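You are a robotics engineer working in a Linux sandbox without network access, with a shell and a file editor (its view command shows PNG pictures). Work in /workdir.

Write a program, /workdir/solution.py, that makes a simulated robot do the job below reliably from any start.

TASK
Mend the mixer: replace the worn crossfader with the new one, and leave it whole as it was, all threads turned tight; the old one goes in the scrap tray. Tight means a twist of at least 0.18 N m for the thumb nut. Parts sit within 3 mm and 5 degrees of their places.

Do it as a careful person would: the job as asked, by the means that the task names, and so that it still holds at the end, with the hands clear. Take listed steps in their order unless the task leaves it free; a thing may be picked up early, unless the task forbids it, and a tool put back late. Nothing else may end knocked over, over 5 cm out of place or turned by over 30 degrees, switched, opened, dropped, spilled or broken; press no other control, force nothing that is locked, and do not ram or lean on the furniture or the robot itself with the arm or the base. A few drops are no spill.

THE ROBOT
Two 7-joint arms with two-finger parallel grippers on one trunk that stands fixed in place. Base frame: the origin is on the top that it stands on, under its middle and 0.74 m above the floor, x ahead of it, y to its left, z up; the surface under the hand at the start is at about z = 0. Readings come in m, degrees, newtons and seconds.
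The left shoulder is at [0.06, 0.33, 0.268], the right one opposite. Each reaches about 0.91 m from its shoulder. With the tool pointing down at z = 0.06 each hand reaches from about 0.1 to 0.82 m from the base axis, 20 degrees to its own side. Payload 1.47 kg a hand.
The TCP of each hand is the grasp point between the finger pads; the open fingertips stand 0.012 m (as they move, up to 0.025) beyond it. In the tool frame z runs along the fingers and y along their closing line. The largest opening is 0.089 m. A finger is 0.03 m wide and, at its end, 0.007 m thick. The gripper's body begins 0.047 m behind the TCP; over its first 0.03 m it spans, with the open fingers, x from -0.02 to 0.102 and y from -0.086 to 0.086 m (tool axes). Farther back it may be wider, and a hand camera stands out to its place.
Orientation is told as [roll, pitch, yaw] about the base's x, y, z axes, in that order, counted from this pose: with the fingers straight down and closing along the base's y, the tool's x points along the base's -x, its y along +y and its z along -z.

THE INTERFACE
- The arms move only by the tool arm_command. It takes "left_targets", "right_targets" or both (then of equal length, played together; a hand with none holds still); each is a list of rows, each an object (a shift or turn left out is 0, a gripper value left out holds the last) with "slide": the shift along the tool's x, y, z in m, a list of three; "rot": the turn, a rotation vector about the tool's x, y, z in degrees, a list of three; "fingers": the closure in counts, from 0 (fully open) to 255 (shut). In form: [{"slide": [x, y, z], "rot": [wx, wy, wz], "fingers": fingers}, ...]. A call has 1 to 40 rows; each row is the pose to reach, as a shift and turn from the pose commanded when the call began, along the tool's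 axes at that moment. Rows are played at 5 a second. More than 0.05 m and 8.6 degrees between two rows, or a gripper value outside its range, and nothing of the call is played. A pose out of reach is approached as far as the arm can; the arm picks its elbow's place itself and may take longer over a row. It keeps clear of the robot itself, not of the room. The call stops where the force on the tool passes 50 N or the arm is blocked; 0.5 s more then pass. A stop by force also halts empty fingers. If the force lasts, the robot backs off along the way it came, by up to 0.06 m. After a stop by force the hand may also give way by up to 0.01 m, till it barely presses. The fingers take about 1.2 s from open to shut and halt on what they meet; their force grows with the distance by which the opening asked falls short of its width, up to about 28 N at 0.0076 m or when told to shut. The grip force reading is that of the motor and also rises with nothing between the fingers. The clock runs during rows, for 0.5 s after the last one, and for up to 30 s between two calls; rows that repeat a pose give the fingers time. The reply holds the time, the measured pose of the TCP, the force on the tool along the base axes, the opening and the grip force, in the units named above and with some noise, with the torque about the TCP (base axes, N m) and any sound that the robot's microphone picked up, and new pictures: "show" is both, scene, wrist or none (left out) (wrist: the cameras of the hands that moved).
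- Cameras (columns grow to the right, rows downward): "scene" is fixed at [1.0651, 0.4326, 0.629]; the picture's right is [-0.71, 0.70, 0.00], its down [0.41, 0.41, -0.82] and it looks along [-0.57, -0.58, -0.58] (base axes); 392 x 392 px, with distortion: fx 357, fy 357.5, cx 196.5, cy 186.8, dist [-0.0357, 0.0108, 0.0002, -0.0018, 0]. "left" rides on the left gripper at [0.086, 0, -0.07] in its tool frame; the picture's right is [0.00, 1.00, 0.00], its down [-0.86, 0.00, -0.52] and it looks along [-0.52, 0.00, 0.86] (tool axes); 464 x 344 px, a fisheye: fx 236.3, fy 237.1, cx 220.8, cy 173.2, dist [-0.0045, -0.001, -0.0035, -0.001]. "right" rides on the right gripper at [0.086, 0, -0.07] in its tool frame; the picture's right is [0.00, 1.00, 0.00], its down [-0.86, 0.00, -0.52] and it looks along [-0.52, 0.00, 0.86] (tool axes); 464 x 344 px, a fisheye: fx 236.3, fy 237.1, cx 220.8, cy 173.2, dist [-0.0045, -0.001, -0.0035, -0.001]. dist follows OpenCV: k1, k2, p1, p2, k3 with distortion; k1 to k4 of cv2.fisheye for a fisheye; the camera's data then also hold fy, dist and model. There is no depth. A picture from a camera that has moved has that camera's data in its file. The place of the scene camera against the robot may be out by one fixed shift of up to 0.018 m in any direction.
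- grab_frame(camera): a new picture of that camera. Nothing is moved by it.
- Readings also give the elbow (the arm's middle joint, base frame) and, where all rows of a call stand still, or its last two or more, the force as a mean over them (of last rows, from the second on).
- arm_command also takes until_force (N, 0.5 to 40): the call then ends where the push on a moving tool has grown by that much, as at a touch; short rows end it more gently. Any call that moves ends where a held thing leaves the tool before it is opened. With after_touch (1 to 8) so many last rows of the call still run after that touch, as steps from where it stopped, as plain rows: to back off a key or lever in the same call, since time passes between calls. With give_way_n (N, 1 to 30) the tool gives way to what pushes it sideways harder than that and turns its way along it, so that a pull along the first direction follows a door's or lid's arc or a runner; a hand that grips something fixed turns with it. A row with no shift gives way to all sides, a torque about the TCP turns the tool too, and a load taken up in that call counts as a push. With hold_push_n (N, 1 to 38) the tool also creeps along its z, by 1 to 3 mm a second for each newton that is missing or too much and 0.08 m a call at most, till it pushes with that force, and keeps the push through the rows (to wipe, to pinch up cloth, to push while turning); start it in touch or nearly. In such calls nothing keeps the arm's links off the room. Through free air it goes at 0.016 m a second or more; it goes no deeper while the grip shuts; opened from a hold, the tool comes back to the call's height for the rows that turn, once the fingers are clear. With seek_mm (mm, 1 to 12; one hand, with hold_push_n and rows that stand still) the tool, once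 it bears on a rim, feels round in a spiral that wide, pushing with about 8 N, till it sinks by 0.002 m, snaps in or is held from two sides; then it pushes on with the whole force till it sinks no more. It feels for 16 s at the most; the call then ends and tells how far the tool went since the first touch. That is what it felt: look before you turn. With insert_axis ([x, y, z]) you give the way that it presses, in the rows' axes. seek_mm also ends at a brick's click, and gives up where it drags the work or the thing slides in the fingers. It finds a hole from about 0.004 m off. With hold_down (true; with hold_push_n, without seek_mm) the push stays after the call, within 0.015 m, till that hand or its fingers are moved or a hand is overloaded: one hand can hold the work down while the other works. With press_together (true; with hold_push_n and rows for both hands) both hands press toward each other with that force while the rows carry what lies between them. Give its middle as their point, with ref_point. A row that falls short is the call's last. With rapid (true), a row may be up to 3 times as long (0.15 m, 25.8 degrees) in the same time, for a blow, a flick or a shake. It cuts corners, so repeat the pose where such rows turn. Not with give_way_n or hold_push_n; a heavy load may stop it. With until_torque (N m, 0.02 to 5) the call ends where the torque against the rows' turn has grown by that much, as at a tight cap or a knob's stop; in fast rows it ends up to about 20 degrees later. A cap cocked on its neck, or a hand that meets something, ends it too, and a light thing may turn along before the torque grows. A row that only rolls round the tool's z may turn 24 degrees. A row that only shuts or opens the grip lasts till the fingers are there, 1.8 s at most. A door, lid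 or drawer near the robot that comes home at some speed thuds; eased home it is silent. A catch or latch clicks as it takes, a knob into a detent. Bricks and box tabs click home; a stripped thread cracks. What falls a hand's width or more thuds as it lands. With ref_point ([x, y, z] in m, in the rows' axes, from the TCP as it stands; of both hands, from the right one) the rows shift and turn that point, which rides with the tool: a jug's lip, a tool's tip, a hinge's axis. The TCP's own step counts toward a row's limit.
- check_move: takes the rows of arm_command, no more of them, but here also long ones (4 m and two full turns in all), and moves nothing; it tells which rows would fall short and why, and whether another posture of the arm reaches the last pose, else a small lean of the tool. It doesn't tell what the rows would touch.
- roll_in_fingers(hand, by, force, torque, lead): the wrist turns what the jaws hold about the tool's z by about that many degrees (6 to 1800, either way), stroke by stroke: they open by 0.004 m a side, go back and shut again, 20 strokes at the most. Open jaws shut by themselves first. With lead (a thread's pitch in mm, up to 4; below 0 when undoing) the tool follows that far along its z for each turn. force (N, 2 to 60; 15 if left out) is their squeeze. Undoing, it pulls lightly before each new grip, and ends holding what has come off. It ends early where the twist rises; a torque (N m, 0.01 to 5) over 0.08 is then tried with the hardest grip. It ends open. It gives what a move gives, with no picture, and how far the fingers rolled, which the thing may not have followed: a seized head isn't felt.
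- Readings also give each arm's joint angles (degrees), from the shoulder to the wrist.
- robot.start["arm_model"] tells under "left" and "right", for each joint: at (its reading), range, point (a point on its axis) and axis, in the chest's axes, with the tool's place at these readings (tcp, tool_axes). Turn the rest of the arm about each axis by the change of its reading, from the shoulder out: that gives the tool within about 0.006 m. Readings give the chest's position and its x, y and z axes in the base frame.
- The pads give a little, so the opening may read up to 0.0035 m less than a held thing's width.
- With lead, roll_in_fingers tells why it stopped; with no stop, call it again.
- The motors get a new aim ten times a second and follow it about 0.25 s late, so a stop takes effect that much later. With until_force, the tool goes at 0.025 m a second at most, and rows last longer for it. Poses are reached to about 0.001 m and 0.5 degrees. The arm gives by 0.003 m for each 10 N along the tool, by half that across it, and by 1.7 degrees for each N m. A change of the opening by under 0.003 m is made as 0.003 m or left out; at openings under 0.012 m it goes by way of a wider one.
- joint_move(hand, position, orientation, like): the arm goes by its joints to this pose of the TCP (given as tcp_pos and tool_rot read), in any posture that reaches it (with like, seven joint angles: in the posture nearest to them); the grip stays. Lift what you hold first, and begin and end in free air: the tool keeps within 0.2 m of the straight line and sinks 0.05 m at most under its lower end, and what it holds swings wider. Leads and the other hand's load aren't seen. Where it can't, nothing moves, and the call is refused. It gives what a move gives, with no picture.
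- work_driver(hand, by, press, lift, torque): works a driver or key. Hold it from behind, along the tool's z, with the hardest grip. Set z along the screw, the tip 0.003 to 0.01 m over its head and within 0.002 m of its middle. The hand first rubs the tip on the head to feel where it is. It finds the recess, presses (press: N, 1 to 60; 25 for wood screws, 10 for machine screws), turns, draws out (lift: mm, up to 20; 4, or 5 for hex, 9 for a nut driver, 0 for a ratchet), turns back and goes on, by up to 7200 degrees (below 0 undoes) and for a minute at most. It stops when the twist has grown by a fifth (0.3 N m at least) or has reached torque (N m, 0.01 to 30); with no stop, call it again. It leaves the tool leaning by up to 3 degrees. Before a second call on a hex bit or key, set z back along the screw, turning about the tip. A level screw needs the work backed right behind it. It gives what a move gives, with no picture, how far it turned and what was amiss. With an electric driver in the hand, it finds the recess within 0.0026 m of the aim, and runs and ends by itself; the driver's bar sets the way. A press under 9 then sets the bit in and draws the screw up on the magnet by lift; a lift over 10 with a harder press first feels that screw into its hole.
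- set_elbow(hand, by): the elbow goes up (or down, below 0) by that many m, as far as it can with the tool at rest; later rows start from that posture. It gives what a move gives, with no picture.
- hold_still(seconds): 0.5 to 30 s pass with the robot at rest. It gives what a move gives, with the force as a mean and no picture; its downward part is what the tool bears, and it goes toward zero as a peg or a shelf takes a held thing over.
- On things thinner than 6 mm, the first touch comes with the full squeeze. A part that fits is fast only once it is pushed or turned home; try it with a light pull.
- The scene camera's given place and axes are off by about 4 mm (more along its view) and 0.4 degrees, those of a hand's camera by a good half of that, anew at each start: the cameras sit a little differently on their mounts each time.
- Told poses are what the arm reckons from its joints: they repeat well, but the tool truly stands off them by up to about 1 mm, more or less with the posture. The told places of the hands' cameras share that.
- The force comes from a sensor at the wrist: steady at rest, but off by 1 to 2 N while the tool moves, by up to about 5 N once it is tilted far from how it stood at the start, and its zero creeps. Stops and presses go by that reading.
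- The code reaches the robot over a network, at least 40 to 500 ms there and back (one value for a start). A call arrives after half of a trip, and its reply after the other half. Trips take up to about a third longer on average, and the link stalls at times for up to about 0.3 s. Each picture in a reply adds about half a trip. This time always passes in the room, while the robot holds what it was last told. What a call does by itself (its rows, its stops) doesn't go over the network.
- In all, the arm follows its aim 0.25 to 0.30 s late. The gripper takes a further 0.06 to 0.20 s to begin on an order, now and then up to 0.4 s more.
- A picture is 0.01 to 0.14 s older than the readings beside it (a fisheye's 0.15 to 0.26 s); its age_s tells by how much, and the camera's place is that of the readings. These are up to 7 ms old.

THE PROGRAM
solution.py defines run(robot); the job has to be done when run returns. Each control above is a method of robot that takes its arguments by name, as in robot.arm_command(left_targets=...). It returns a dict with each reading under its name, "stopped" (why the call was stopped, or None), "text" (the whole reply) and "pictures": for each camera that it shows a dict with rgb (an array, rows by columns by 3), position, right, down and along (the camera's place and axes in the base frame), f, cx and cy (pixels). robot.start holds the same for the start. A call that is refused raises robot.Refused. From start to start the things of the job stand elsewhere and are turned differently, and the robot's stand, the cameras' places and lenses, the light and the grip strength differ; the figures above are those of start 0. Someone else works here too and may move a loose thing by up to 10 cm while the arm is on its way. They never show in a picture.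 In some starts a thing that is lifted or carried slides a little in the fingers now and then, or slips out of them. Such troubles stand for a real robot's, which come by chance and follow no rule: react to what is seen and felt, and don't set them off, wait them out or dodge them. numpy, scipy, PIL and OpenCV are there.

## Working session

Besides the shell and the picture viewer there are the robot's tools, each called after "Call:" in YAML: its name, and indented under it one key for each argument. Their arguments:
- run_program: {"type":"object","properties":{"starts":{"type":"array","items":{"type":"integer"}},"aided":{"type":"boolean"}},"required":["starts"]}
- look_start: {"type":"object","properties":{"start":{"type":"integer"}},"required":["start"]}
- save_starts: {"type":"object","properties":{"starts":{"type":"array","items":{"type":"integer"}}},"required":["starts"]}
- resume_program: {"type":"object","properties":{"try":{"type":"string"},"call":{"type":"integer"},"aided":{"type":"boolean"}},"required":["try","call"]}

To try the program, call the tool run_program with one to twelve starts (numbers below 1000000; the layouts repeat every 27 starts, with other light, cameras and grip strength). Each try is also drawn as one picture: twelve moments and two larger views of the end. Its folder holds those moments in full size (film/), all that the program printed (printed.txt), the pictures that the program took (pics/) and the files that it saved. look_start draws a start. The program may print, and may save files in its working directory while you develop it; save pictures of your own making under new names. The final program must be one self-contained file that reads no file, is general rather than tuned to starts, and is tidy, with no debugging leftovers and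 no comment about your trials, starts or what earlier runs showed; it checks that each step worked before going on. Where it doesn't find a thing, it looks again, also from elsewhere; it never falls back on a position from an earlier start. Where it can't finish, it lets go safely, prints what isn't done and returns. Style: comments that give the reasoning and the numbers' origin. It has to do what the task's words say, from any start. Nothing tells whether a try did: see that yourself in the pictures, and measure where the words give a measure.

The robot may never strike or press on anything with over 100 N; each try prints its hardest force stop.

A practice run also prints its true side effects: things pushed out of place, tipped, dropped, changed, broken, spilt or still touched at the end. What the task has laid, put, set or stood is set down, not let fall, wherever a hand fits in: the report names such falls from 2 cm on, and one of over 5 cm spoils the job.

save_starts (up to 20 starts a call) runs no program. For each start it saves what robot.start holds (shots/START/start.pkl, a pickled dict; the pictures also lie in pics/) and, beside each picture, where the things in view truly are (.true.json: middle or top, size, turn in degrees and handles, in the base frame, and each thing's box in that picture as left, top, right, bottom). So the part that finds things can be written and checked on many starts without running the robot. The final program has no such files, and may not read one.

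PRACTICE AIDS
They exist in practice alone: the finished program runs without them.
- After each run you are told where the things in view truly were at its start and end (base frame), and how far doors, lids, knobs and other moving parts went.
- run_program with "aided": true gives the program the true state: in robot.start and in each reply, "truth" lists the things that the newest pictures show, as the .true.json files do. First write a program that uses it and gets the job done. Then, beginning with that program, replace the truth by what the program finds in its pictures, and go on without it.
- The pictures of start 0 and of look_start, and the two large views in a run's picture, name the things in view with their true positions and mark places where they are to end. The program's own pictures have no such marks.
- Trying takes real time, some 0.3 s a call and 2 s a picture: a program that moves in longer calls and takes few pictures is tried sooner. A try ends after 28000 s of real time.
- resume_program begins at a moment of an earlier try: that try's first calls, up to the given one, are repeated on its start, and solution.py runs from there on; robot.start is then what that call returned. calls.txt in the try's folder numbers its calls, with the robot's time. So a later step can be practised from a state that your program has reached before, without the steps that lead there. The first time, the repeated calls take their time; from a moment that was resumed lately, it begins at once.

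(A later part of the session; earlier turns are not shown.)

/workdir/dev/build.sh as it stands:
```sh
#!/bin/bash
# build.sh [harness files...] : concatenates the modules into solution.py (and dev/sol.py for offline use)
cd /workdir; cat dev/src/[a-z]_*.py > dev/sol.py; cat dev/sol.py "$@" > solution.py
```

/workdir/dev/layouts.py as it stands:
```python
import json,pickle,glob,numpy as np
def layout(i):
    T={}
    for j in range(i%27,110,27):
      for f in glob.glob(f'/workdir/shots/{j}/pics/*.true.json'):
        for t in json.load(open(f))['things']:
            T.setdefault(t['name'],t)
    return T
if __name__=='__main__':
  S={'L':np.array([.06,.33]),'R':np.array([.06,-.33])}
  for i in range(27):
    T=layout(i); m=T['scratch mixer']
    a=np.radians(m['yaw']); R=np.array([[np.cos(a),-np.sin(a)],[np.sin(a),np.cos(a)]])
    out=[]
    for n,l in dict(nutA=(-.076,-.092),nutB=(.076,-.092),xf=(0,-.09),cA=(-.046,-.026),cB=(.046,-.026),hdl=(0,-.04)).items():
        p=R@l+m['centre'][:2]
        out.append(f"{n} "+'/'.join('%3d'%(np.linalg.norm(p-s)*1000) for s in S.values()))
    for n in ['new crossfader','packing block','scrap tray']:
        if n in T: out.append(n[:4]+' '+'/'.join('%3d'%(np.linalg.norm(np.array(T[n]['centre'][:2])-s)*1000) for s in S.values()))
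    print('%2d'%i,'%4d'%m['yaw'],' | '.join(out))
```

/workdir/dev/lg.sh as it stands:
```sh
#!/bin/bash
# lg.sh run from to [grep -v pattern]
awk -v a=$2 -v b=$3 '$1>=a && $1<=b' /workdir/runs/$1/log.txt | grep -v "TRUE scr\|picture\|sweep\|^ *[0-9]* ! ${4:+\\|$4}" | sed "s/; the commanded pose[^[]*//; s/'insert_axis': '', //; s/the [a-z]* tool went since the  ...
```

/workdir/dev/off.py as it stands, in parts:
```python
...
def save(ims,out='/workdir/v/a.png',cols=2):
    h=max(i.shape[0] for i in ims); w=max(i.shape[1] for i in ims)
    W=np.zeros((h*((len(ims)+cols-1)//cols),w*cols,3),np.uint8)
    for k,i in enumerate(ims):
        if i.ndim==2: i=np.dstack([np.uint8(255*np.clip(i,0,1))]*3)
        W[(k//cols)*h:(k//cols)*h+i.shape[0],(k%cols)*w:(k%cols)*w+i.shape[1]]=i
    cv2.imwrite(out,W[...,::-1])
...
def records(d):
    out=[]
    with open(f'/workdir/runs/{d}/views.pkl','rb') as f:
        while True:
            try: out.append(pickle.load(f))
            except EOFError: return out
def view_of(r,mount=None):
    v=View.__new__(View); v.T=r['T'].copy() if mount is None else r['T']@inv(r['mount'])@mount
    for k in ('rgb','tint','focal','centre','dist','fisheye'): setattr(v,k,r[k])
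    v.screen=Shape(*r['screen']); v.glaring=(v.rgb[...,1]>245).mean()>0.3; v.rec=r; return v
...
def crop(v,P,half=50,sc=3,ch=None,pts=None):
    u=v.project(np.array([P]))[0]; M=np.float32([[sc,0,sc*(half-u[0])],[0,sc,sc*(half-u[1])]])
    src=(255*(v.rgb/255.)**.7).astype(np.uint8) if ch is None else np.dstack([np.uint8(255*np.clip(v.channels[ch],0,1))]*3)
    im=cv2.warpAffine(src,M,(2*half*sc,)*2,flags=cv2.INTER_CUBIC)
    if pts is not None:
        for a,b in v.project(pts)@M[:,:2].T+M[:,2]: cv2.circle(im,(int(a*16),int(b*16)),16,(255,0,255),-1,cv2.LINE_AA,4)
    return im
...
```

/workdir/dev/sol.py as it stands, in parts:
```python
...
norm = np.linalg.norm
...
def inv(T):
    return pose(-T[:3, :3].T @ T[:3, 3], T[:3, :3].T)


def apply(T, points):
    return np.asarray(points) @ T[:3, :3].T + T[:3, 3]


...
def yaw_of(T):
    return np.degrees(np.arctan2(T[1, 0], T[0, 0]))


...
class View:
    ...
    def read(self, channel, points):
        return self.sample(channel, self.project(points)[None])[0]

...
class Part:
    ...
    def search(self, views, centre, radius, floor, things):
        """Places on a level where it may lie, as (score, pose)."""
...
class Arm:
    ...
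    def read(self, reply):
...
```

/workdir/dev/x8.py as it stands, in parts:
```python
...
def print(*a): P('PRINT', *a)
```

Call:
run_program:
  starts: [324,333,334,338,342,349,327,346]
  aided: true

```text
start 324: the program ran to its end; ended at 1749 s after 802 calls; force stops 0; side effects: none; picture: runs/046_start324/film.png
truly, at the start (base frame, m): scratch mixer middle [0.598, 0.093, 0.045], turned 144.0 degrees; fader plate middle [0.634, 0.144, 0.085], turned 144.0 degrees; new crossfader middle [0.584, -0.15, 0.009], turned -137.0 degrees; thumb nut middle [0.713, 0.123, 0.082], turned 144.0 degrees; thumb nut middle [0.59, 0.213, 0.082], turned 144.0 degrees; channel fader cap middle [0.65, 0.088, 0.086], turned 144.0 degrees; channel fader cap middle [0.576, 0.141, 0.086], turned 144.0 degrees; crossfader cap middle [0.651, 0.166, 0.086], turned 144.0 degrees; scrap top [0.55, -0.31, 0.004], turned 90.0 degrees; leaflet middle [0.294, -0.052, 0.133], turned 83.0 degrees; scrap tray middle [0.55, -0.31, 0.015], turned 90.0 degrees
truly, at the end (base frame, m): scratch mixer middle [0.598, 0.096, 0.045], turned 143.0 degrees; fader plate middle [0.635, 0.146, 0.085], turned 143.0 degrees; new crossfader middle [0.584, -0.15, 0.009], turned -137.0 degrees; thumb nut middle [0.511, -0.109, 0.008], turned -83.0 degrees; thumb nut middle [0.592, 0.215, 0.082], turned 143.0 degrees; channel fader cap middle [0.651, 0.09, 0.086], turned 143.0 degrees; channel fader cap middle [0.505, 0.473, 0.009], turned -11.0 degrees; crossfader cap middle [0.551, 0.441, 0.009], turned 142.0 degrees; worn crossfader middle [0.652, 0.168, 0.063], turned 143.0 degrees; scrap top [0.55, -0.31, 0.004], turned 90.0 degrees; scrap tray middle [0.55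, -0.31, 0.015], turned 90.0 degrees
black:FAIL@507 red:FAIL@1309 brass:ok1/205s brass:ok1/230s

start 333: the program ran to its end; ended at 3203 s after 1330 calls; force stops 0; side effects: none; picture: runs/046_start333/film.png
truly, at the start (base frame, m): scratch mixer middle [0.648, 0.122, 0.045], turned 87.0 degrees; fader plate middle [0.71, 0.119, 0.085], turned 87.0 degrees; new crossfader middle [0.712, -0.044, 0.009], turned 147.0 degrees; thumb nut middle [0.736, 0.042, 0.082], turned 87.0 degrees; thumb nut middle [0.744, 0.193, 0.082], turned 87.0 degrees; channel fader cap middle [0.672, 0.075, 0.086], turned 87.0 degrees; channel fader cap middle [0.676, 0.167, 0.086], turned 87.0 degrees; crossfader cap middle [0.738, 0.118, 0.086], turned 87.0 degrees; scrap top [0.586, -0.167, 0.004], turned 84.0 degrees; leaflet middle [0.273, 0.018, 0.133], turned 90.0 degrees; scrap tray middle [0.586, -0.167, 0.015], turned 84.0 degrees; packing block middle [0.7, -0.19, 0.007], turned 90.0 degrees
truly, at the end (base frame, m): scratch mixer middle [0.648, 0.122, 0.045], turned 87.0 degrees; fader plate middle [0.709, 0.119, 0.085], turned 87.0 degrees; new crossfader middle [0.714, -0.045, 0.009], turned 147.0 degrees; thumb nut middle [0.736, 0.042, 0.082], turned 87.0 degrees; thumb nut middle [0.668, 0.461, 0.008], turned -53.0 degrees; channel fader cap middle [0.671, 0.075, 0.086], turned 87.0 degrees; channel fader cap middle [0.633, -0.193, 0.011], turned -107.0 degrees; crossfader cap middle [0.584, -0.211, 0.013], turned -117.0 degrees; worn crossfader middle [0.738, 0.118, 0.063], turned 87.0 degrees; scrap top [0.596, -0.17, 0.004], turned 85.0 degrees
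black:ok1/105s red:ok1/202s brass:ok1/63s black:ok1/155s brass:ok3/84s black:FAIL@2489 red:FAIL@3185

start 334: the program ran to its end; ended at 1617 s after 766 calls; force stops 0; side effects: none; picture: runs/046_start334/film.png
truly, at the start (base frame, m): scratch mixer middle [0.63, -0.087, 0.045], turned 75.0 degrees; fader plate middle [0.69, -0.104, 0.085], turned 75.0 degrees; new crossfader middle [0.78, -0.324, 0.009], turned -116.0 degrees; thumb nut middle [0.698, -0.185, 0.082], turned 75.0 degrees; thumb nut middle [0.739, -0.039, 0.082], turned 75.0 degrees; channel fader cap middle [0.643, -0.138, 0.086], turned 75.0 degrees; channel fader cap middle [0.667, -0.05, 0.086], turned 75.0 degrees; crossfader cap middle [0.717, -0.111, 0.086], turned 75.0 degrees; scrap top [0.55, -0.31, 0.004], turned 90.0 degrees; leaflet middle [0.3, -0.024, 0.133], turned 93.0 degrees; scrap tray middle [0.55, -0.31, 0.015], turned 90.0 degrees; packing block middle [0.7, -0.29, 0.007], turned 90.0 degrees
truly, at the end (base frame, m): scratch mixer middle [0.629, -0.088, 0.045], turned 74.0 degrees; fader plate middle [0.689, -0.104, 0.085], turned 74.0 degrees; new crossfader middle [0.78, -0.324, 0.009], turned -116.0 degrees; thumb nut middle [0.581, -0.617, 0.008], turned -25.0 degrees; thumb nut middle [0.739, -0.039, 0.082], turned 74.0 degrees; channel fader cap middle [0.642, -0.63, 0.009], turned 14.0 degrees; channel fader cap middle [0.667, -0.05, 0.086], turned 74.0 degrees; crossfader cap middle [0.581, 0.102, 0.009], turned 9.0 degrees; worn crossfader middle [0.716, -0.112, 0.063], turned 74.0 degrees; scrap top [0.55, -0.31, 0.004], turned 90.0 degrees; scrap tray middle [0.55, -0.31, 0.015], turned 90.0 degrees
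black:ok2/173s red:ok1/117s brass:ok1/135s black:ok1/69s brass:ok1/122s black:ok2/128s red:ok1/59s black:ok2/524s

start 338: the program ran to its end; ended at 5577 s after 2341 calls; force stops 0; side effects: none; picture: runs/046_start338/film.png
truly, at the start (base frame, m): scratch mixer middle [0.553, 0.207, 0.045], turned 143.0 degrees; fader plate middle [0.59, 0.257, 0.085], turned 143.0 degrees; new crossfader middle [0.607, -0.276, 0.009], turned 113.0 degrees; thumb nut middle [0.669, 0.236, 0.082], turned 143.0 degrees; thumb nut middle [0.547, 0.326, 0.082], turned 143.0 degrees; channel fader cap middle [0.606, 0.2, 0.086], turned 143.0 degrees; channel fader cap middle [0.532, 0.255, 0.086], turned 143.0 degrees; crossfader cap middle [0.607, 0.279, 0.086], turned 143.0 degrees; scrap top [0.551, -0.115, 0.004], turned -46.0 degrees; leaflet middle [0.272, -0.02, 0.133], turned 88.0 degrees; scrap tray middle [0.551, -0.115, 0.015], turned -46.0 degrees
truly, at the end (base frame, m): scratch mixer middle [0.553, 0.207, 0.045], turned 143.0 degrees; fader plate middle [0.59, 0.257, 0.085], turned 143.0 degrees; new crossfader middle [0.607, -0.276, 0.009], turned 113.0 degrees; thumb nut middle [0.669, 0.236, 0.082], turned 144.0 degrees; thumb nut middle [0.569, 0.258, 0.082], turned 74.0 degrees; channel fader cap middle [0.529, -0.183, 0.007], turned 128.0 degrees; channel fader cap middle [0.532, 0.255, 0.086], turned 143.0 degrees; crossfader cap middle [0.531, 0.509, 0.009], turned 155.0 degrees; worn crossfader middle [0.607, 0.279, 0.063], turned 143.0 degrees; scrap top [0.556, -0.116, 0.004], turned -47.0 degrees

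start 342: the program ran to its end; ended at 4966 s after 1867 calls; force stops 0; side effects: cf scrap was pushed out of place; picture: runs/046_start342/film.png
truly, at the start (base frame, m): scratch mixer middle [0.575, 0.179, 0.045], turned 80.0 degrees; fader plate middle [0.636, 0.168, 0.085], turned 80.0 degrees; new crossfader middle [0.522, -0.006, 0.009], turned -113.0 degrees; thumb nut middle [0.652, 0.088, 0.082], turned 80.0 degrees; thumb nut middle [0.679, 0.237, 0.082], turned 80.0 degrees; channel fader cap middle [0.592, 0.129, 0.086], turned 80.0 degrees; channel fader cap middle [0.609, 0.22, 0.086], turned 80.0 degrees; crossfader cap middle [0.664, 0.163, 0.086], turned 80.0 degrees; scrap top [0.576, -0.173, 0.004], turned -86.0 degrees; scrap tray middle [0.576, -0.173, 0.015], turned -86.0 degrees; leaflet middle [0.275, 0.033, 0.133], turned 90.0 degrees; packing block middle [0.7, -0.19, 0.007], turned 90.0 degrees
truly, at the end (base frame, m): scratch mixer middle [0.575, 0.179, 0.045], turned 80.0 degrees; fader plate middle [0.636, 0.168, 0.085], turned 80.0 degrees; new crossfader middle [0.522, -0.008, 0.009], turned -114.0 degrees; thumb nut middle [0.61, -0.001, 0.008], turned -98.0 degrees; thumb nut middle [0.679, 0.238, 0.082], turned 80.0 degrees; channel fader cap middle [0.57, -0.288, 0.013], turned 16.0 degrees; channel fader cap middle [0.609, 0.22, 0.086], turned 80.0 degrees; crossfader cap middle [0.629, -0.211, 0.011], turned -85.0 degrees; worn crossfader middle [0.664, 0.163, 0.063], turned 80.0 degrees; scrap top [0.554, -0.231, 0.004], turned -86.0 degrees
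black:ok3/477s red:ok1/122s brass:ok2/590s black:ok1/133s brass:ok1/239s black:FAIL@4208 red:FAIL@4947

start 349: the program ran to its end; ended at 4634 s after 1659 calls; force stops 0; side effects: cf cross cap is still touched; picture: runs/046_start349/film.png
truly, at the start (base frame, m): scratch mixer middle [0.231, -0.105, 0.045], turned -97.0 degrees; fader plate middle [0.169, -0.098, 0.085], turned -97.0 degrees; new crossfader middle [0.123, 0.211, 0.009], turned 34.0 degrees; thumb nut middle [0.149, -0.018, 0.082], turned -97.0 degrees; thumb nut middle [0.13, -0.169, 0.082], turned -97.0 degrees; channel fader cap middle [0.211, -0.056, 0.086], turned -97.0 degrees; channel fader cap middle [0.199, -0.148, 0.086], turned -97.0 degrees; crossfader cap middle [0.141, -0.094, 0.086], turned -97.0 degrees; worn crossfader middle [0.141, -0.094, 0.063], turned -97.0 degrees; scrap top [0.25, 0.11, 0.004], turned -90.0 degrees; leaflet middle [0.515, -0.169, 0.133], turned -91.0 degrees; scrap tray middle [0.25, 0.11, 0.015], turned -90.0 degrees; packing block middle [0.1, 0.09, 0.007], turned -90.0 degrees
truly, at the end (base frame, m): scratch mixer middle [0.231, -0.105, 0.045], turned -97.0 degrees; fader plate middle [0.169, -0.098, 0.085], turned -97.0 degrees; new crossfader middle [0.123, 0.211, 0.009], turned 34.0 degrees; thumb nut middle [0.201, 0.062, 0.015], turned -83.0 degrees; thumb nut middle [0.13, -0.169, 0.082], turned -97.0 degrees; channel fader cap middle [0.211, -0.056, 0.086], turned -97.0 degrees; channel fader cap middle [0.349, 0.224, 0.009], turned -122.0 degrees; crossfader cap middle [0.341, 0.229, 0.119], turned 27.0 degrees; worn crossfader middle [0.141, -0.094, 0.063], turned -97.0 degrees; scrap top [0.244,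 0.107, 0.004], turned -93.0 degrees; scrap tray middle [0.244, 0.107, 0.015], turned -93.0 degrees; packing block middle [0.1, 0.09, 0.007], turned -90.0 degrees; leaflet middle [0.515, -0.169, 0.133], turned -91.0 degrees
black:ok1/583s red:ok0/49s brass:FAIL@2450 black:FAIL@4442 red:FAIL@4628

start 327: the program ran to its end; ended at 2767 s after 1268 calls; force stops 0; side effects: none; picture: runs/046_start327/film.png
truly, at the start (base frame, m): scratch mixer middle [0.549, 0.025, 0.045], turned 112.0 degrees; fader plate middle [0.607, 0.048, 0.085], turned 112.0 degrees; new crossfader middle [0.799, -0.005, 0.009], turned -168.0 degrees; thumb nut middle [0.663, -0.011, 0.082], turned 112.0 degrees; thumb nut middle [0.606, 0.13, 0.082], turned 112.0 degrees; channel fader cap middle [0.591, -0.008, 0.086], turned 112.0 degrees; channel fader cap middle [0.556, 0.077, 0.086], turned 112.0 degrees; crossfader cap middle [0.633, 0.059, 0.086], turned 112.0 degrees; scrap top [0.55, -0.21, 0.004], turned 90.0 degrees; leaflet middle [0.262, 0.063, 0.133], turned 89.0 degrees; scrap tray middle [0.55, -0.21, 0.015], turned 90.0 degrees
truly, at the end (base frame, m): scratch mixer middle [0.551, 0.026, 0.045], turned 113.0 degrees; fader plate middle [0.608, 0.049, 0.085], turned 113.0 degrees; new crossfader middle [0.799, -0.005, 0.009], turned -168.0 degrees; thumb nut middle [0.69, -0.35, 0.008], turned -28.0 degrees; thumb nut middle [0.606, 0.131, 0.082], turned 113.0 degrees; channel fader cap middle [0.56, 0.41, 0.009], turned 84.0 degrees; channel fader cap middle [0.557, 0.078, 0.086], turned 113.0 degrees; crossfader cap middle [0.601, 0.57, 0.009], turned 93.0 degrees; worn crossfader middle [0.634, 0.06, 0.063], turned 113.0 degrees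; scrap top [0.55, -0.21, 0.004], turned 90.0 degrees
black:ok1/179s red:ok1/57s brass:ok3/940s black:ok1/131s brass:ok2/316s black:ok3/335s red:ok1/164s black:ok1/309s

start 346: the program ran to its end; ended at 3804 s after 1628 calls; force stops 0; side effects: none; picture: runs/046_start346/film.png
truly, at the start (base frame, m): scratch mixer middle [0.585, 0.052, 0.045], turned 73.0 degrees; fader plate middle [0.644, 0.034, 0.085], turned 73.0 degrees; new crossfader middle [0.778, -0.149, 0.009], turned -127.0 degrees; thumb nut middle [0.651, -0.047, 0.082], turned 73.0 degrees; thumb nut middle [0.696, 0.098, 0.082], turned 73.0 degrees; channel fader cap middle [0.596, 0.001, 0.086], turned 73.0 degrees; channel fader cap middle [0.624, 0.089, 0.086], turned 73.0 degrees; crossfader cap middle [0.671, 0.026, 0.086], turned 73.0 degrees; scrap top [0.55, -0.21, 0.004], turned 90.0 degrees; leaflet middle [0.281, -0.024, 0.133], turned 90.0 degrees; scrap tray middle [0.55, -0.21, 0.015], turned 90.0 degrees; packing block middle [0.7, -0.19, 0.007], turned 90.0 degrees
truly, at the end (base frame, m): scratch mixer middle [0.585, 0.052, 0.045], turned 72.0 degrees; fader plate middle [0.643, 0.033, 0.085], turned 72.0 degrees; new crossfader middle [0.778, -0.149, 0.009], turned -127.0 degrees; thumb nut middle [0.621, 0.061, 0.082], turned 49.0 degrees; thumb nut middle [0.695, 0.096, 0.082], turned 72.0 degrees; channel fader cap middle [0.507, -0.148, 0.009], turned -32.0 degrees; channel fader cap middle [0.623, 0.088, 0.086], turned 72.0 degrees; crossfader cap middle [0.662, -0.29, 0.009], turned -81.0 degrees; worn crossfader middle [0.67, 0.025, 0.063], turned 72.0 degrees; scrap top [0.551, -0.238, 0.004], turned 95.0 degrees
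black:ok1/167s red:ok4/859s brass:ok3/171s black:ok1/132s brass:FAIL@2654 black:FAIL@3711 red:ok1/88s
```

```bash
cd /workdir; cat > dev/drops.py <<'EOF'
import glob,re,sys,collections
for f in sorted(glob.glob(f'/workdir/runs/{sys.argv[1]}*/log.txt')):
    L=open(f).read().split('\n'); print(f.split('/')[-2]); cur=None
    for l in L:
        if 'INJECT' in l:
            m=re.search(r'INJECT drop (.*?) \((\S+) (\S+)',l); cur=dict(t=l[:5].strip(),name=m[1],at=(m[2][:-2],m[3][:-2]),on=l.split('on mixer')[1],true=None,drags=0,grasps=0,insp=0,msgs=[])
        if not cur: continue
        if '> drag' in l: cur['drags']+=1
        if '> grasp' in l: cur['grasps']+=1
        if '> inspect' in l: cur['insp']+=1
        if 'Trying again' in l and 'slipped' not in l: cur['msgs'].append(l.split('again: ')[1].replace(cur['name'],'X').replace('the ',''))
        if 'RESULT' in l or 'Traceback' in l:
            print(' ',cur['t'],'-',l[:5].strip(),cur['name'][:9],cur['on'],l.split('RESULT')[-1].split()[0],'insp',cur['insp'],'drags',cur['drags'],'grasps',cur['grasps'],dict(collections.Counter(cur['msgs']))); cur=None
    if cur: print('  unfinished',cur)
    print('  ',L[-2][:100])
EOF
python3 dev/drops.py 046
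```

```text
046_start324
  374 - 507 channel f  (110 -51 112) FAIL insp 3 drags 0 grasps 2 {'left hand did not get where it was sent': 1}
  1382 - 1514 thumb nut  (59 27 112) ok insp 3 drags 0 grasps 2 {}
  1537 - 1744 thumb nut  (-89 57 113) ok insp 6 drags 0 grasps 4 {}
   1749 END real 2200.503487110138 cpu 367.469757037
046_start327
  350 - 510 channel f  (-29 -43 112) ok insp 5 drags 0 grasps 3 {}
  526 - 567 crossfade  (-25 -93 112) ok insp 1 drags 0 grasps 1 {}
  718 - 1507 thumb nut  (-73 -94 113) ok insp 38 drags 0 grasps 2 {'fingers did not close on X': 1}
  1526 - 1637 channel f  (-78 -21 112) ok insp 6 drags 0 grasps 1 {}
  1719 - 1954 thumb nut  (-65 58 111) ok insp 13 drags 0 grasps 2 {'X is not to be found': 1}
  1971 - 2288 channel f  (-67 -78 112) ok insp 17 drags 0 grasps 3 {'fingers did not close on X': 2}
  2315 - 2452 crossfade  (101 2 111) ok insp 5 drags 0 grasps 2 {}
  2491 - 2761 channel f  (23 -11 112) ok insp 9 drags 2 grasps 2 {}
   2767 END real 3580.805167913437 cpu 647.604362714
046_start333
  377 - 464 channel f  (-137 -24 113) ok insp 2 drags 1 grasps 1 {}
  487 - 666 crossfade  (-101 9 112) ok insp 6 drags 0 grasps 4 {}
  690 - 729 thumb nut  (20 -64 110) ok insp 1 drags 0 grasps 1 {}
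  753 - 884 channel f  (-123 24 112) ok insp 4 drags 0 grasps 3 {}
  906 - 968 thumb nut  (53 -14 113) ok insp 3 drags 0 grasps 3 {'fingers did not close on X': 2}
  989 - 2489 channel f  (-303 1 70) FAIL insp 57 drags 6 grasps 1 {'X is not under fingers': 2, 'no hand can get at X': 2, 'fingers did not close on X': 1}
  2507 - 3185 crossfade  (-358 19 70) FAIL insp 44 drags 1 grasps 0 {'X is not to be found': 5}
   3203 END real 4243.00007724762 cpu 981.01080815
046_start334
  305 - 458 channel f  (-86 -82 112) ok insp 4 drags 0 grasps 4 {}
  477 - 576 crossfade  (-85 -57 111) ok insp 3 drags 0 grasps 3 {}
  596 - 711 thumb nut  (135 51 114) ok insp 2 drags 1 grasps 1 {}
  738 - 780 channel f  (-79 -105 112) ok insp 1 drags 0 grasps 1 {}
  800 - 902 thumb nut  (45 -2 112) ok insp 2 drags 0 grasps 2 {}
  990 - 1030 channel f  (-64 -6 112) ok insp 1 drags 0 grasps 1 {}
  1048 - 1088 crossfade  (39 20 114) ok insp 1 drags 0 grasps 1 {}
  1109 - 1612 channel f  (-136 -22 113) ok insp 20 drags 0 grasps 5 {'fingers did not close on X': 1}
   1616 END real 2093.083399772644 cpu 326.681096214
046_start338
  318 - 963 channel f  (86 -92 112) ok insp 28 drags 0 grasps 6 {}
  981 - 1196 crossfade  (-134 -36 112) ok insp 6 drags 0 grasps 5 {}
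  1228 - 2352 thumb nut  (18 -44 112) FAIL insp 41 drags 1 grasps 6 {'fingers did not close on X': 5}
  2380 - 3599 channel f  (-145 235 72) ok insp 50 drags 1 grasps 6 {'X is not to be found': 3}
  3612 - 3770 channel f  (-182 225 70) ok insp 5 drags 1 grasps 2 {}
  3786 - 3904 crossfade  (118 -47 112) ok insp 4 drags 1 grasps 1 {}
  3924 - 5577 channel f  (-213 314 70) 5577 insp 77 drags 3 grasps 0 {'X is not to be found': 3, 'no hand can get at X': 2}
   5577 END real 6829.742182016373 cpu 1808.099123871
046_start342
  366 - 819 channel f  (-296 -45 72) ok insp 14 drags 0 grasps 5 {'fingers did not close on X': 1}
  846 - 941 crossfade  (-70 20 113) ok insp 2 drags 0 grasps 2 {}
  954 - 1531 thumb nut  (-109 -83 113) ok insp 21 drags 0 grasps 3 {'X is not to be found': 1}
  1557 - 1664 channel f  (-399 -75 71) ok insp 3 drags 1 grasps 2 {}
  1690 - 1903 thumb nut  (-125 17 111) ok insp 5 drags 0 grasps 3 {}
  1929 - 4208 channel f  (-400 -86 69) FAIL insp 77 drags 1 grasps 5 {'fingers did not close on X': 5}
  4238 - 4947 crossfade  (-351 -101 69) FAIL insp 43 drags 0 grasps 0 {'X is not to be found': 4}
   4966 END real 6015.454048395157 cpu 1494.685946927
046_start346
  685 - 826 channel f  (-34 -79 114) ok insp 4 drags 0 grasps 3 {}
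  852 - 1684 crossfade  (-1 -51 114) ok insp 27 drags 0 grasps 13 {'fingers did not close on X': 1, 'X cannot be brought into a usable grip': 1}
  1728 - 1855 thumb nut  (-131 26 112) ok insp 4 drags 0 grasps 3 {}
  1870 - 1988 channel f  (-119 -81 112) ok insp 4 drags 0 grasps 3 {}
  2122 - 2654 thumb nut  (17 -30 110) FAIL insp 20 drags 6 grasps 0 {'no hand can get at X': 5}
  2680 - 3711 channel f  (-109 43 112) FAIL insp 41 drags 6 grasps 0 {'no hand can get at X': 5}
  3731 - 3799 crossfade  (-127 -59 112) ok insp 2 drags 0 grasps 2 {}
   3804 END real 4563.678577184677 cpu 962.518775635
046_start349
  406 - 957 channel f  (76 54 112) ok insp 16 drags 1 grasps 1 {}
  987 - 1006 crossfade  (-40 -30 111) ok insp 0 drags 0 grasps 0 {}
  1034 - 2450 thumb nut  (-151 -13 69) FAIL insp 63 drags 4 grasps 0 {'X is not to be found': 2, 'no hand can get at X': 3}
  2486 - 4442 channel f  (-150 38 112) FAIL insp 65 drags 3 grasps 4 {'no hand can get at X': 3, 'X is not to be found': 1, 'fingers did not close on X': 1}
  4475 - 4628 crossfade  (-130 -12 109) FAIL insp 4 drags 2 grasps 2 {'no hand can get at X': 1, 'X does not come to rest where it should': 1}
   4634 END real 5617.326715707779 cpu 1292.411174922
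```

```bash
cd /workdir; F='grep -v -E "picture|view [0-9]|TRUE|recognise|sweep|> inspect"'; dev/lg.sh 046_start324 374 520 | eval $F | cut -c1-170 | tail -42; grep -E "PRINT|RESULT|^ *[0-9]+ !" runs/046_start324/log.txt | cut -c1-150 | tail -32
```

```text
 473 #226 l 2r (721.2 498.4 75.1) (-0 -0 84) F(-0.2 -0.4 -0.2) Tz 0.00 w36.4 j7 -102 EL430 
 474 #227 l set_elbow (721.3 498.3 75.3) (-0 -0 84) F(-0.1 -0.5 -0.2) Tz 0.00 w36.4 j7 -103 EL425 {'by': (0.00609458051447325)} 
 475 #228 l 2r (726.3 499.3 75.2) (0 -0 68) F(0.0 -0.4 0.0) Tz -0.01 w36.4 j7 -119 EL429 
 476 #229 l 1r (729.8 499.4 76.0) (-0 -0 60) F(0.1 -0.2 0.1) Tz 0.01 w36.4 j7 -126 EL430 
 476 candidates 60 (718 481 0) (707 483 0) (729 480 0) (718 470 0)
 476 inspected 0.82 (718.6 479.0 8.5) yaw 149.0 up (0.00 0.00 -1.00)
 476 > grasp left grip(w22 (0.0 -13.7 -23.8) z(-0.00 0.53 0.85)) channel fader cap
 484 #231 l 2r (715.3 476.1 75.9) (-0 -16 59) F(-0.4 0.3 -0.4) Tz -0.03 w36.4 j7 -111 EL402 
 486 #232 l 3r (701.5 451.5 75.9) (-0 -32 58) F(-0.9 0.7 -0.8) Tz -0.10 w36.4 j7 -87 
 487 #233 l 1r (701.8 451.6 61.6) (-0 -32 59) F(-0.8 0.7 -0.7) Tz -0.10 w36.4 j7 -86 
 489 #234 l 7r (711.5 467.6 32.4) (0 -32 58) F(-1.1 0.7 -0.7) Tz -0.11 w36.4 j7 -85 {'until_force': 6} 
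 491 #235 l 1r (711.4 467.4 32.2) (0 -32 58) F(-1.0 0.8 -0.5) Tz -0.10 w21.9 j7 -85 
 491 grasped grip(w22 (0.0 -13.6 -23.7) z(-0.00 0.53 0.85))
 492 #236 l 3r (710.8 467.1 57.0) (0 -32 59) F(-1.1 0.7 -0.9) Tz -0.11 w21.9 j7 -88 
 492 parking left channel fader cap grip(w22 (0.0 -13.6 -23.7) z(-0.00 0.53 0.85)) (720.0 480.0 13.2) yaw -106.4 up (0.00 -0.99 -0.10) cpu 0.1
 492 > set_down left (720.0 480.0 13.2) yaw -106.4 up (0.00 -0.99 -0.10)
 494 #237 l 5r (706.7 473.9 57.2) (-29 -14 95) F(-1.7 0.5 -1.1) Tz -0.10 w21.9 j7 -57 
 496 #238 l 4r (704.1 477.0 56.7) (-36 12 114) F(-2.1 0.6 -1.4) Tz -0.09 w21.9 j7 -45 EL416 
 497 #239 l 3r (701.4 480.5 57.6) (-30 33 128) F(-2.5 0.2 -1.2) Tz 0.00 w21.9 j7 -38 EL472 
 498 #240 l set_elbow (701.3 481.2 57.6) (-30 32 128) F(-2.3 0.8 -1.1) Tz -0.07 w21.9 j7 -38 EL472 {'by': (0.011324645926372057)} 
 500 #241 l 2r (704.0 474.7 64.3) (-20 45 141) F(0.4 0.8 1.8) Tz -0.10 w21.9 j7 -33 EL515 row 2: the arm was blocked (forearm on something outside)[('the left forearm lea
 500 > recover
 502 #242 l 4r (700.0 477.4 63.5) (-19 44 142) F(-3.9 3.8 -4.1) Tz -0.19 w21.9 j7 -33 EL515 row 3: the arm was blocked (forearm on something outside)[('the left forearm l
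 502 PRINT Trying again: the left hand did not get where it was sent
 502 > put_aside channel fader cap
 502 > park left
 502 parking left channel fader cap grip(w22 (0.0 -13.6 -23.7) z(-0.00 0.53 0.85)) None cpu 2.0
 502 parking left channel fader cap grip(w22 (0.0 -13.6 -23.7) z(-0.00 0.53 0.85)) None cpu 2.0
 502 > recover
 507 #243 l 4r (700.3 477.0 93.3) (-19 44 142) F(-2.8 0.8 -1.4) Tz -0.01 w21.9 j7 -32 EL513 [('the left forearm leant on something, up to 23 N', ''), ('hardest press of b
 507 RESULT FAIL channel fader cap there is no room for the channel fader cap
 507 > fetch crossfader cap
 507 > find crossfader cap left (550.9 441.1 28.1) yaw 54.1 up (0.00 0.00 -1.00)
 511 #244 l set_elbow (700.4 477.5 94.0) (-19 44 142) F(-2.6 0.4 -1.4) Tz 0.02 w21.9 j7 -134 EL456 {'by': (0.04078421411180119)} 
 512 #245 l 2r (672.1 467.5 93.9) (-4 39 162) F(-2.2 0.3 -1.2) Tz 0.00 w21.9 j7 -94 EL407 
 513 #246 l 3r (631.2 454.8 93.4) (8 26 -173) F(-1.5 0.5 -0.8) Tz -0.01 w21.9 j7 -47 
 515 #247 l 5r (563.1 430.6 93.4) (6 5 -140) F(-0.5 -0.2 -0.4) Tz 0.00 w21.9 j7 16 
 517 #248 l 4r (536.0 421.3 76.3) (-0 0 -126) F(0.2 -0.1 0.1) Tz 0.00 w21.9 j7 35 
 517 inspected 1.02 (550.0 438.7 8.5) yaw -126.7
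 517 > grasp left grip(w14 (0.0 0.0 19.6) z(0.00 0.00 -1.00)) crossfader cap
 519 #250 l 3r (550.2 438.7 62.4) (-0 0 -127) F(0.0 -0.1 -0.3) Tz 0.00 w21.9 j7 31 
 520 #251 l 1r (550.1 438.6 62.2) (-0 0 -127) F(-0.1 -0.4 0.0) Tz 0.00 w28.1 j7 31 
 500 ! set_down Trouble the left hand did not get where it was sent
 500 ! fetch Trouble the left hand did not get where it was sent
 500 ! put_aside Trouble the left hand did not get where it was sent
 502 PRINT Trying again: the left hand did not get where it was sent
 502 ! park GiveUp there is no room for the channel fader cap
 502 ! put_aside GiveUp there is no room for the channel fader cap
 507 RESULT FAIL channel fader cap there is no room for the channel fader cap
 524 ! grasp Trouble the fingers did not close on the crossfader cap
 524 ! fetch Trouble the fingers did not close on the crossfader cap
 526 PRINT Trying again: the fingers did not close on the crossfader cap
 550 ! grasp Slipped the channel fader cap slipped from the fingers
 550 ! fetch Slipped the channel fader cap slipped from the fingers
 553 PRINT Trying again: the channel fader cap slipped from the fingers
 677 ! find Trouble the crossfader cap is not to be found
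 677 ! fetch Trouble the crossfader cap is not to be found
 680 PRINT Trying again: the crossfader cap is not to be found
 774 ! find Trouble the crossfader cap is not to be found
 774 ! fetch Trouble the crossfader cap is not to be found
 774 PRINT Trying again: the crossfader cap is not to be found
 958 ! find Trouble the crossfader cap is not to be found
 958 ! fetch Trouble the crossfader cap is not to be found
 962 PRINT Trying again: the crossfader cap is not to be found
1132 ! find Trouble the crossfader cap is not to be found
1132 ! fetch Trouble the crossfader cap is not to be found
1137 PRINT Trying again: the crossfader cap is not to be found
1305 ! find Trouble the crossfader cap is not to be found
1305 ! fetch Trouble the crossfader cap is not to be found
1309 RESULT FAIL crossfader cap the crossfader cap is not to be found
1390 PRINT Trying again: the thumb nut slipped from the fingers
1514 RESULT ok thumb nut
1544 PRINT Trying again: the thumb nut slipped from the fingers
1744 RESULT ok thumb nut
```

```bash
cd /workdir && cat > dev/ev.py <<'EOF'
"""Condensed recovery log: inspections with the truth, grasps, drags."""
import sys,re
run,lo,hi=sys.argv[1],int(sys.argv[2]),int(sys.argv[3]); tr=[]; last=None; view=None; fresh=True
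for l in open(f'/workdir/runs/{run}/log.txt'):
    try: t=int(l[:5].split()[0])
    except Exception: continue
    if not lo<=t<=hi: continue
    l=re.sub(r'\s+',' ',l.strip()).replace('channel fader cap','K').replace('crossfader cap','R').replace('thumb nut','N').replace('-0.00','0').replace('0.00','0').replace('1.00','1')
    l=re.sub(r'(\d{2,})\.\d\b',r'\1',l)
    if ' view ' in l: view=l.split()[2]
    if 'recognise' in l: tr=[]
    if 'TRUE' in l and 'mixer' not in l: tr.append(l.split('TRUE ')[1])
    if 'inspected' in l:
        print(l.replace('inspected','v'+str(view)),('| '+' ; '.join(tr)) if tr!=last and tr else ''); last=tr or last
    elif any(k in l for k in ('> grasp','dragging','PRINT','RESULT','INJECT','> overview','parking')) or ('candidates' in l and 'candidates 60' not in l): print(l[:150])
EOF
python3 dev/ev.py 046_start338 1228 1800; echo; python3 dev/ev.py 046_start346 2122 2330; echo;  python3 dev/ev.py 046_start346 2680 2900
```

```text
1228 INJECT drop N (565 253 111) yaw 27 up (0 0 1) on mixer (18 -44 112)
1234 PRINT Trying again: the N slipped from the fingers
1243 v95 0.91 (567 252 85) yaw 35 up (0 -0.62 0.79) | N (669 236 82) 144 0 ; N (568 253 85) 59 47
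1243 dragging [left, (567 252 123) yaw 45 up (0 0 -1), (0.0 25 0.0) yaw 0.0 up (0 0 1)]
1273 v97 0.99 (568 259 82) yaw 37 up (0 0 1) | N (669 236 82) 144 0 ; N (569 258 82) 74 0
1273 > grasp left grip(w25 (5.0 8.7 20) z(0 0 -1)) N
1286 PRINT Trying again: the fingers did not close on the N
1289 v98 0.99 (568 259 82) yaw 28 up (0 0 1) 
1289 > grasp left grip(w25 (-0.0 -6.7 24) z(0 0.53 -0.85)) N
1298 PRINT Trying again: the fingers did not close on the N
1308 v100 0.78 (568 258 82) yaw 41 up (0 0 1) 
1322 candidates 250 (567 263 75) (457 129 75) (515 87 75)
1334 v103 0.69 (569 258 82) yaw 22 up (0 0 1) 
1344 v104 0 None 
1352 v106 0.60 (567 258 82) yaw 42 up (0 0 1) 
1352 > overview 0
1388 v110 0 None 
1399 v112 0.44 (541 -107 16) yaw 123 up (0 1 0) 
1410 v113 0 None 
1410 > overview 1
1436 v117 0.85 (569 258 82) yaw 22 up (0 0 1) 
1436 > grasp left grip(w25 (0.0 0.0 20) z(0 0 -1)) N
1447 PRINT Trying again: the fingers did not close on the N
1465 v119 0.66 (567 259 82) yaw 21 up (0 0 1) 
1476 candidates 250 (623 148 75) (701 250 75) (511 88 75) (481 112 75) (567 262 75)
1485 v121 0 None 
1498 v123 0.67 (568 258 82) yaw 57 up (0 0 1) 
1510 v124 0 None 
1510 > overview 0
1552 v129 0.74 (568 259 82) yaw 30 up (0 0 1) 
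1571 v130 0.28 (561 -127 16) yaw 25 up (0 1 0) 
1587 v132 0.42 (542 -108 16) yaw 129 up (0 -1 0) 
1587 > overview 1
1641 v137 0.72 (567 258 82) yaw 37 up (0 0 1) 
1662 v139 0.38 (536 -103 16) yaw 78 up (0 1 0) 
1671 v140 0.35 (541 -105 16) yaw 139 up (0 1 0) 
1671 > overview 2
1697 > grasp left grip(w25 (5.0 8.7 20) z(0 0 -1)) N
1709 PRINT Trying again: the fingers did not close on the N
1730 v145 0.63 (569 257 82) yaw 37 up (0 0 1) 
1740 candidates 250 (516 83 75) (456 127 75) (700 251 75) (626 145 75) (526 221 75)
1746 v147 0 None 
1748 v148 0 None 
1770 v150 0.54 (568 258 82) yaw 46 up (0 0 1) 
1770 > overview 0

2122 INJECT drop N (617 60 110) yaw 47 up (0 0 1) on mixer (17 -30 110)
2129 PRINT Trying again: the N slipped from the fingers
2148 v152 1.06 (620 61 82) yaw 42 up (0 0 -1) | N (621 61 82) 49 0 ; N (695 96 82) 72 0
2148 dragging None
2156 PRINT Trying again: no hand can get at the N
2169 v154 0.98 (619 60 82) yaw 45 up (0 0 -1) 
2169 dragging None
2177 PRINT Trying again: no hand can get at the N
2191 v156 0.95 (620 59 82) yaw 44 up (0 0 -1) 
2191 dragging None
2199 PRINT Trying again: no hand can get at the N
2213 v158 0.84 (620 60 82) yaw 39 up (0 0 -1) 
2213 dragging None
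2221 PRINT Trying again: no hand can get at the N
2236 v160 0.66 (620 60 82) yaw 40 up (0 0 -1) 
2245 candidates 250 (710 -140 0) (556 -28 75) (572 22 75) (618 60 75)
2260 v162 0 None 
2263 v163 0 None 
2297 v165 0.88 (619 59 82) yaw 40 up (0 0 -1) 
2297 dragging None
2304 PRINT Trying again: no hand can get at the N
2324 v167 0.61 (620 60 82) yaw 6.4 up (0 0 -1) 

2680 INJECT drop K (508 -37 112) yaw -174 up (0 0 1) on mixer (-109 43 112)
2687 PRINT Trying again: the K slipped from the fingers
2698 v197 0.45 (518 75 82) yaw -16 up (0 -1 0) | K (507 -148 9) -32 0 ; K (623 88 86) 72 0
2708 candidates 250 (502 -147 4) (590 -163 4) (748 -177 0) (534 121 75) (506 131 75)
2727 v200 0.79 (504 -147 12) yaw 146 up (0 0 -1) 
2736 v201 0 None 
2756 v203 0.44 (764 -143 7.0) yaw 143 up (0 1 0) 
2756 > overview 0
2794 v207 0 None 
2805 v209 0.38 (768 -139 8.5) yaw 142 up (0 0 -1) 
2827 v211 0.66 (863 -195 11) yaw 89 up (-1 0 0) 
2827 > overview 1
2861 v215 0.38 (509 127 82) yaw -6.5 up (0 1 0) 
2885 v217 0.28 (544 57 83) yaw -15 up (0 0 -1) 
```

```bash
cd /workdir && dev/build.sh && cat > /tmp/t.py <<'EOF'
import sys; sys.path.insert(0,'/workdir/dev')
from off import *
ims=[]
for run,ids,P in (('046_start338',(97,117),(569,258,85)),('046_start346',(152,156),(620,61,85)),('046_start346',(199,200),(507,-148,9))):
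    R=records(run)
    for i in ids: ims.append(crop(view_of(R[i]),P,80,2))
    print(run,apply(inv(R[ids[0]]['mixer']),P).round(1), R[ids[0]]['tray'][:3,3], yaw_of(R[ids[0]]['tray']))
save(ims,cols=3)
EOF
python3 /tmp/t.py; dev/lg.sh 046_start338 1273 1300 | grep -E "#" | cut -c1-170; dev/lg.sh 046_start338 1436 1447 | grep -E "#" | cut -c1-170 | tail -4
```

```text
046_start338 [ 17.2 -49.8  85. ] [ 552. -120.    0.] 132.0
046_start346 [ 18.7 -32.9  85. ] [ 546. -210.    0.] 90.0
046_start346 [-214.8   10.9    9. ] [ 546. -210.    0.] 90.0
1273 #604 l 2r (583.3 277.9 148.4) (0 0 45) F(-0.6 -0.3 0.8) Tz -0.01 w36.0 j7 -129 
1279 #606 l 1r (583.5 277.9 148.8) (0 0 45) F(-0.7 -0.5 0.6) Tz 0.00 w32.8 j7 -129 
1281 #607 l 9r (565.7 268.6 136.7) (0 0 97) F(-0.5 -0.3 0.5) Tz -0.01 w32.8 j7 -77 
1283 #608 l 7r (566.4 268.8 118.7) (0 0 97) F(-0.1 -0.3 1.3) Tz -0.01 w32.8 j7 -77 {'until_force': 6} row 6: TOUCH
1284 #609 l 1r (566.3 268.8 118.6) (0 0 97) F(-0.5 -0.4 0.5) Tz -0.01 w46.7 j7 -77 
1286 #610 l 3r (565.5 268.8 148.9) (0 0 97) F(-0.6 -0.6 0.5) Tz -0.01 w46.7 j7 -77 
1289 #611 l 8r (555.9 268.2 172.5) (-0 -0 140) F(-0.6 -0.4 0.2) Tz -0.01 w46.7 j7 -33 
1291 #613 l 1r (555.9 268.2 172.3) (-0 -0 140) F(-0.4 -0.4 0.3) Tz -0.01 w32.8 j7 -33 
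1293 #614 l 7r (580.1 237.9 135.8) (-0 -32 119) F(-1.5 -0.7 0.2) Tz -0.11 w32.8 j7 -37 
1296 #615 l 7r (573.4 250.9 112.1) (-0 -32 119) F(-1.4 -0.3 0.5) Tz -0.13 w32.8 j7 -36 {'until_force': 6} row 7: TOUCH
1297 #616 l 1r (573.6 250.6 112.5) (-0 -32 119) F(-0.5 -0.8 1.1) Tz -0.12 w46.7 j7 -36 
1298 #617 l 3r (580.8 235.6 138.3) (-0 -32 119) F(-1.7 -0.6 0.4) Tz -0.11 w46.7 j7 -37 
1443 #674 l 5r (568.0 258.1 136.7) (0 0 113) F(0.2 -0.1 0.6) Tz -0.01 w32.8 j7 -63 
1445 #675 l 7r (568.4 257.8 119.1) (0 0 113) F(-0.6 0.1 1.7) Tz -0.02 w33.2 j7 -64 {'until_force': 6} row 6: TOUCH
1446 #676 l 1r (568.4 257.8 119.0) (0 0 113) F(-0.2 -0.2 0.6) Tz -0.02 w47.3 j7 -64 
1447 #677 l 3r (568.0 257.7 149.1) (0 0 113) F(-0.3 -0.1 0.5) Tz -0.02 w47.3 j7 -63 
```

View /workdir/v/a.png

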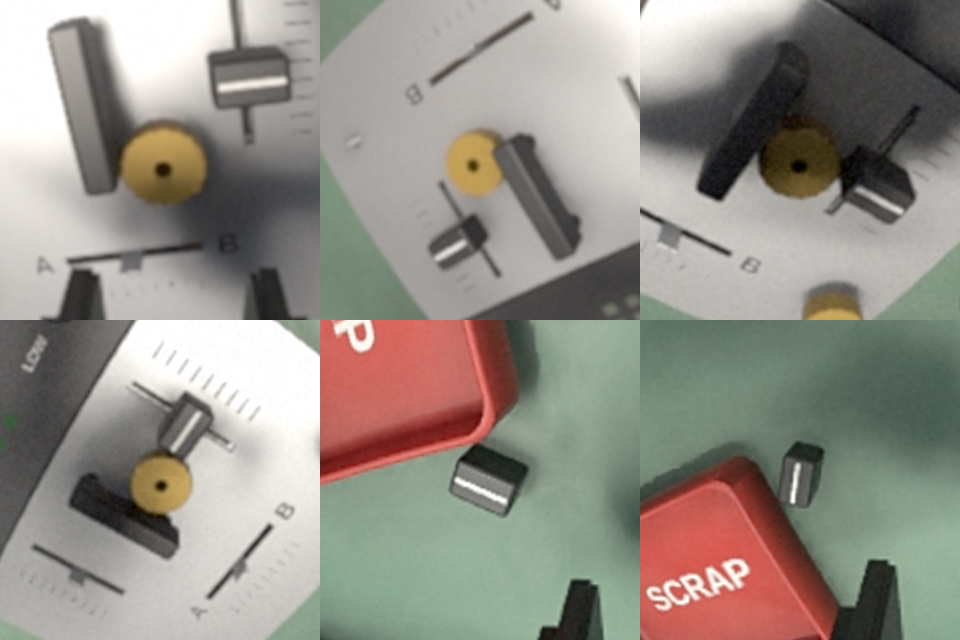

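```bash
cd /workdir && cat > /tmp/t.py <<'EOF'
import sys; sys.path.insert(0,'/workdir/dev')
from off import *
for d in sorted(glob.glob('/workdir/runs/04[236]*/views.pkl')):
    run=d.split('/')[-2]; R=records(run); last={}; out=[]
    for i,r in enumerate(R):
        for t in r['truth'] or []:
            if t['name'] in ('scrap tray','packing block','leaflet') or (t['name']=='new crossfader' and (run[:3]=='046' or r['parts'][6][1])):
                c=np.multiply(t['centre'][:2],1000)
                if t['name'] in last and norm(c-last[t['name']][0])>5: out.append(f"{t['name'][:5]} {(c-last[t['name']][0]).round()} t{last[t['name']][1]:.0f}-{r['t']:.0f}")
                last[t['name']]=c,r['t']
    if out: print(run,*out)
EOF
python3 /tmp/t.py; python3 dev/ev.py 046_start333 989 1300; python3 dev/ev.py 046_start333 2507 2600;  python3 dev/ev.py 046_start342 1929 2150
```

```text
046_start333 scrap [ 9. -2.] t1441-1464
046_start338 scrap [6. 0.] t3124-3172
046_start342 scrap [-30. -68.] t2183-2204 scrap [2. 8.] t4217-4227
046_start346 scrap [  2. -28.] t1709-1750
046_start349 scrap [-5. -3.] t1020-1061
989 INJECT drop K (629 -180 69) yaw 15 up (0 0 1) on mixer (-303 1 70)
995 PRINT Trying again: the K slipped from the fingers
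1006 v52 0 None | K (671 75 86) 87 0 ; K (624 -191 11) -109 90
1015 candidates 250 (535 -238 0) (719 -68 0)
1020 v54 0 None 
1029 v55 0.34 (710 -69 7.0) yaw 146 up (0 1 0) 
1029 > overview 0
1071 v60 0.64 (809 -592 7.0) yaw -1.0 up (0 1 0) 
1088 v62 0.42 (720 -232 22) yaw 89 up (0 0 -1) 
1088 > overview 1
1142 v67 0.53 (306 -581 7.0) yaw -2.6 up (0 1 0) 
1155 v68 0 None 
1182 v70 0.53 (172 -592 8.5) yaw 79 up (0 0 -1) 
1182 > overview 2
1227 v74 0 None 
1232 v75 0 None 
1232 dragging [right, (804 -588 39) yaw 45 up (0 0.50 -0.87), (-53 53 0.0) yaw 0.0 up (0 0 1)]
1250 PRINT Trying again: the K is not under the fingers
1262 v77 0.47 (866 -538 8.5) yaw 89 up (0 0 -1) 
1273 candidates 250 (981 -605 0) (775 -601 0) (981 -729 0) (1007 -625 0) (983 -799 0)
1293 v81 0.52 (766 -599 11) yaw -138 up (1 0 0) 
1293 > overview 0
2507 INJECT drop R (609 -234 70) yaw 15 up (0 0 1) on mixer (-358 19 70)
2514 PRINT Trying again: the R slipped from the fingers
2517 v192 0 None | R (584 -211 13) -117 180
2521 candidates 250
2521 > overview 0
2549 v197 0 None 
2552 v198 0 None 
2554 v199 0 None 
2554 > overview 1
2584 v203 0 None 
2586 v204 0 None 
2589 v205 0 None 
2589 > overview 2
2597 PRINT Trying again: the R is not to be found
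1929 INJECT drop K (587 -227 69) yaw -161 up (0 0 1) on mixer (-400 -86 69)
1936 PRINT Trying again: the K slipped from the fingers
1948 v127 0.72 (539 -243 7.0) yaw 2.3 up (0 1 0) | K (594 -229 13) 16 0 ; K (609 220 86) 80 0
1958 candidates 250 (591 -224 4) (639 -240 0) (537 -252 0) (639 -228 0) (531 -102 4)
1962 v129 0 None 
1984 v131 0.68 (598 -244 7.0) yaw 4.0 up (0 -1 0) 
1995 v132 0 None 
1995 > overview 0
2031 v136 0 None 
2036 v137 0 None 
2056 v139 0.38 (440 189 82) yaw 79 up (0 -1 0) 
2056 > overview 1
2094 v143 0.39 (537 96 82) yaw -11 up (0 1 0) 
2108 v145 0.39 (533 100 82) yaw -10 up (0 1 0) 
2126 v146 0 None 
2126 > overview 2
```

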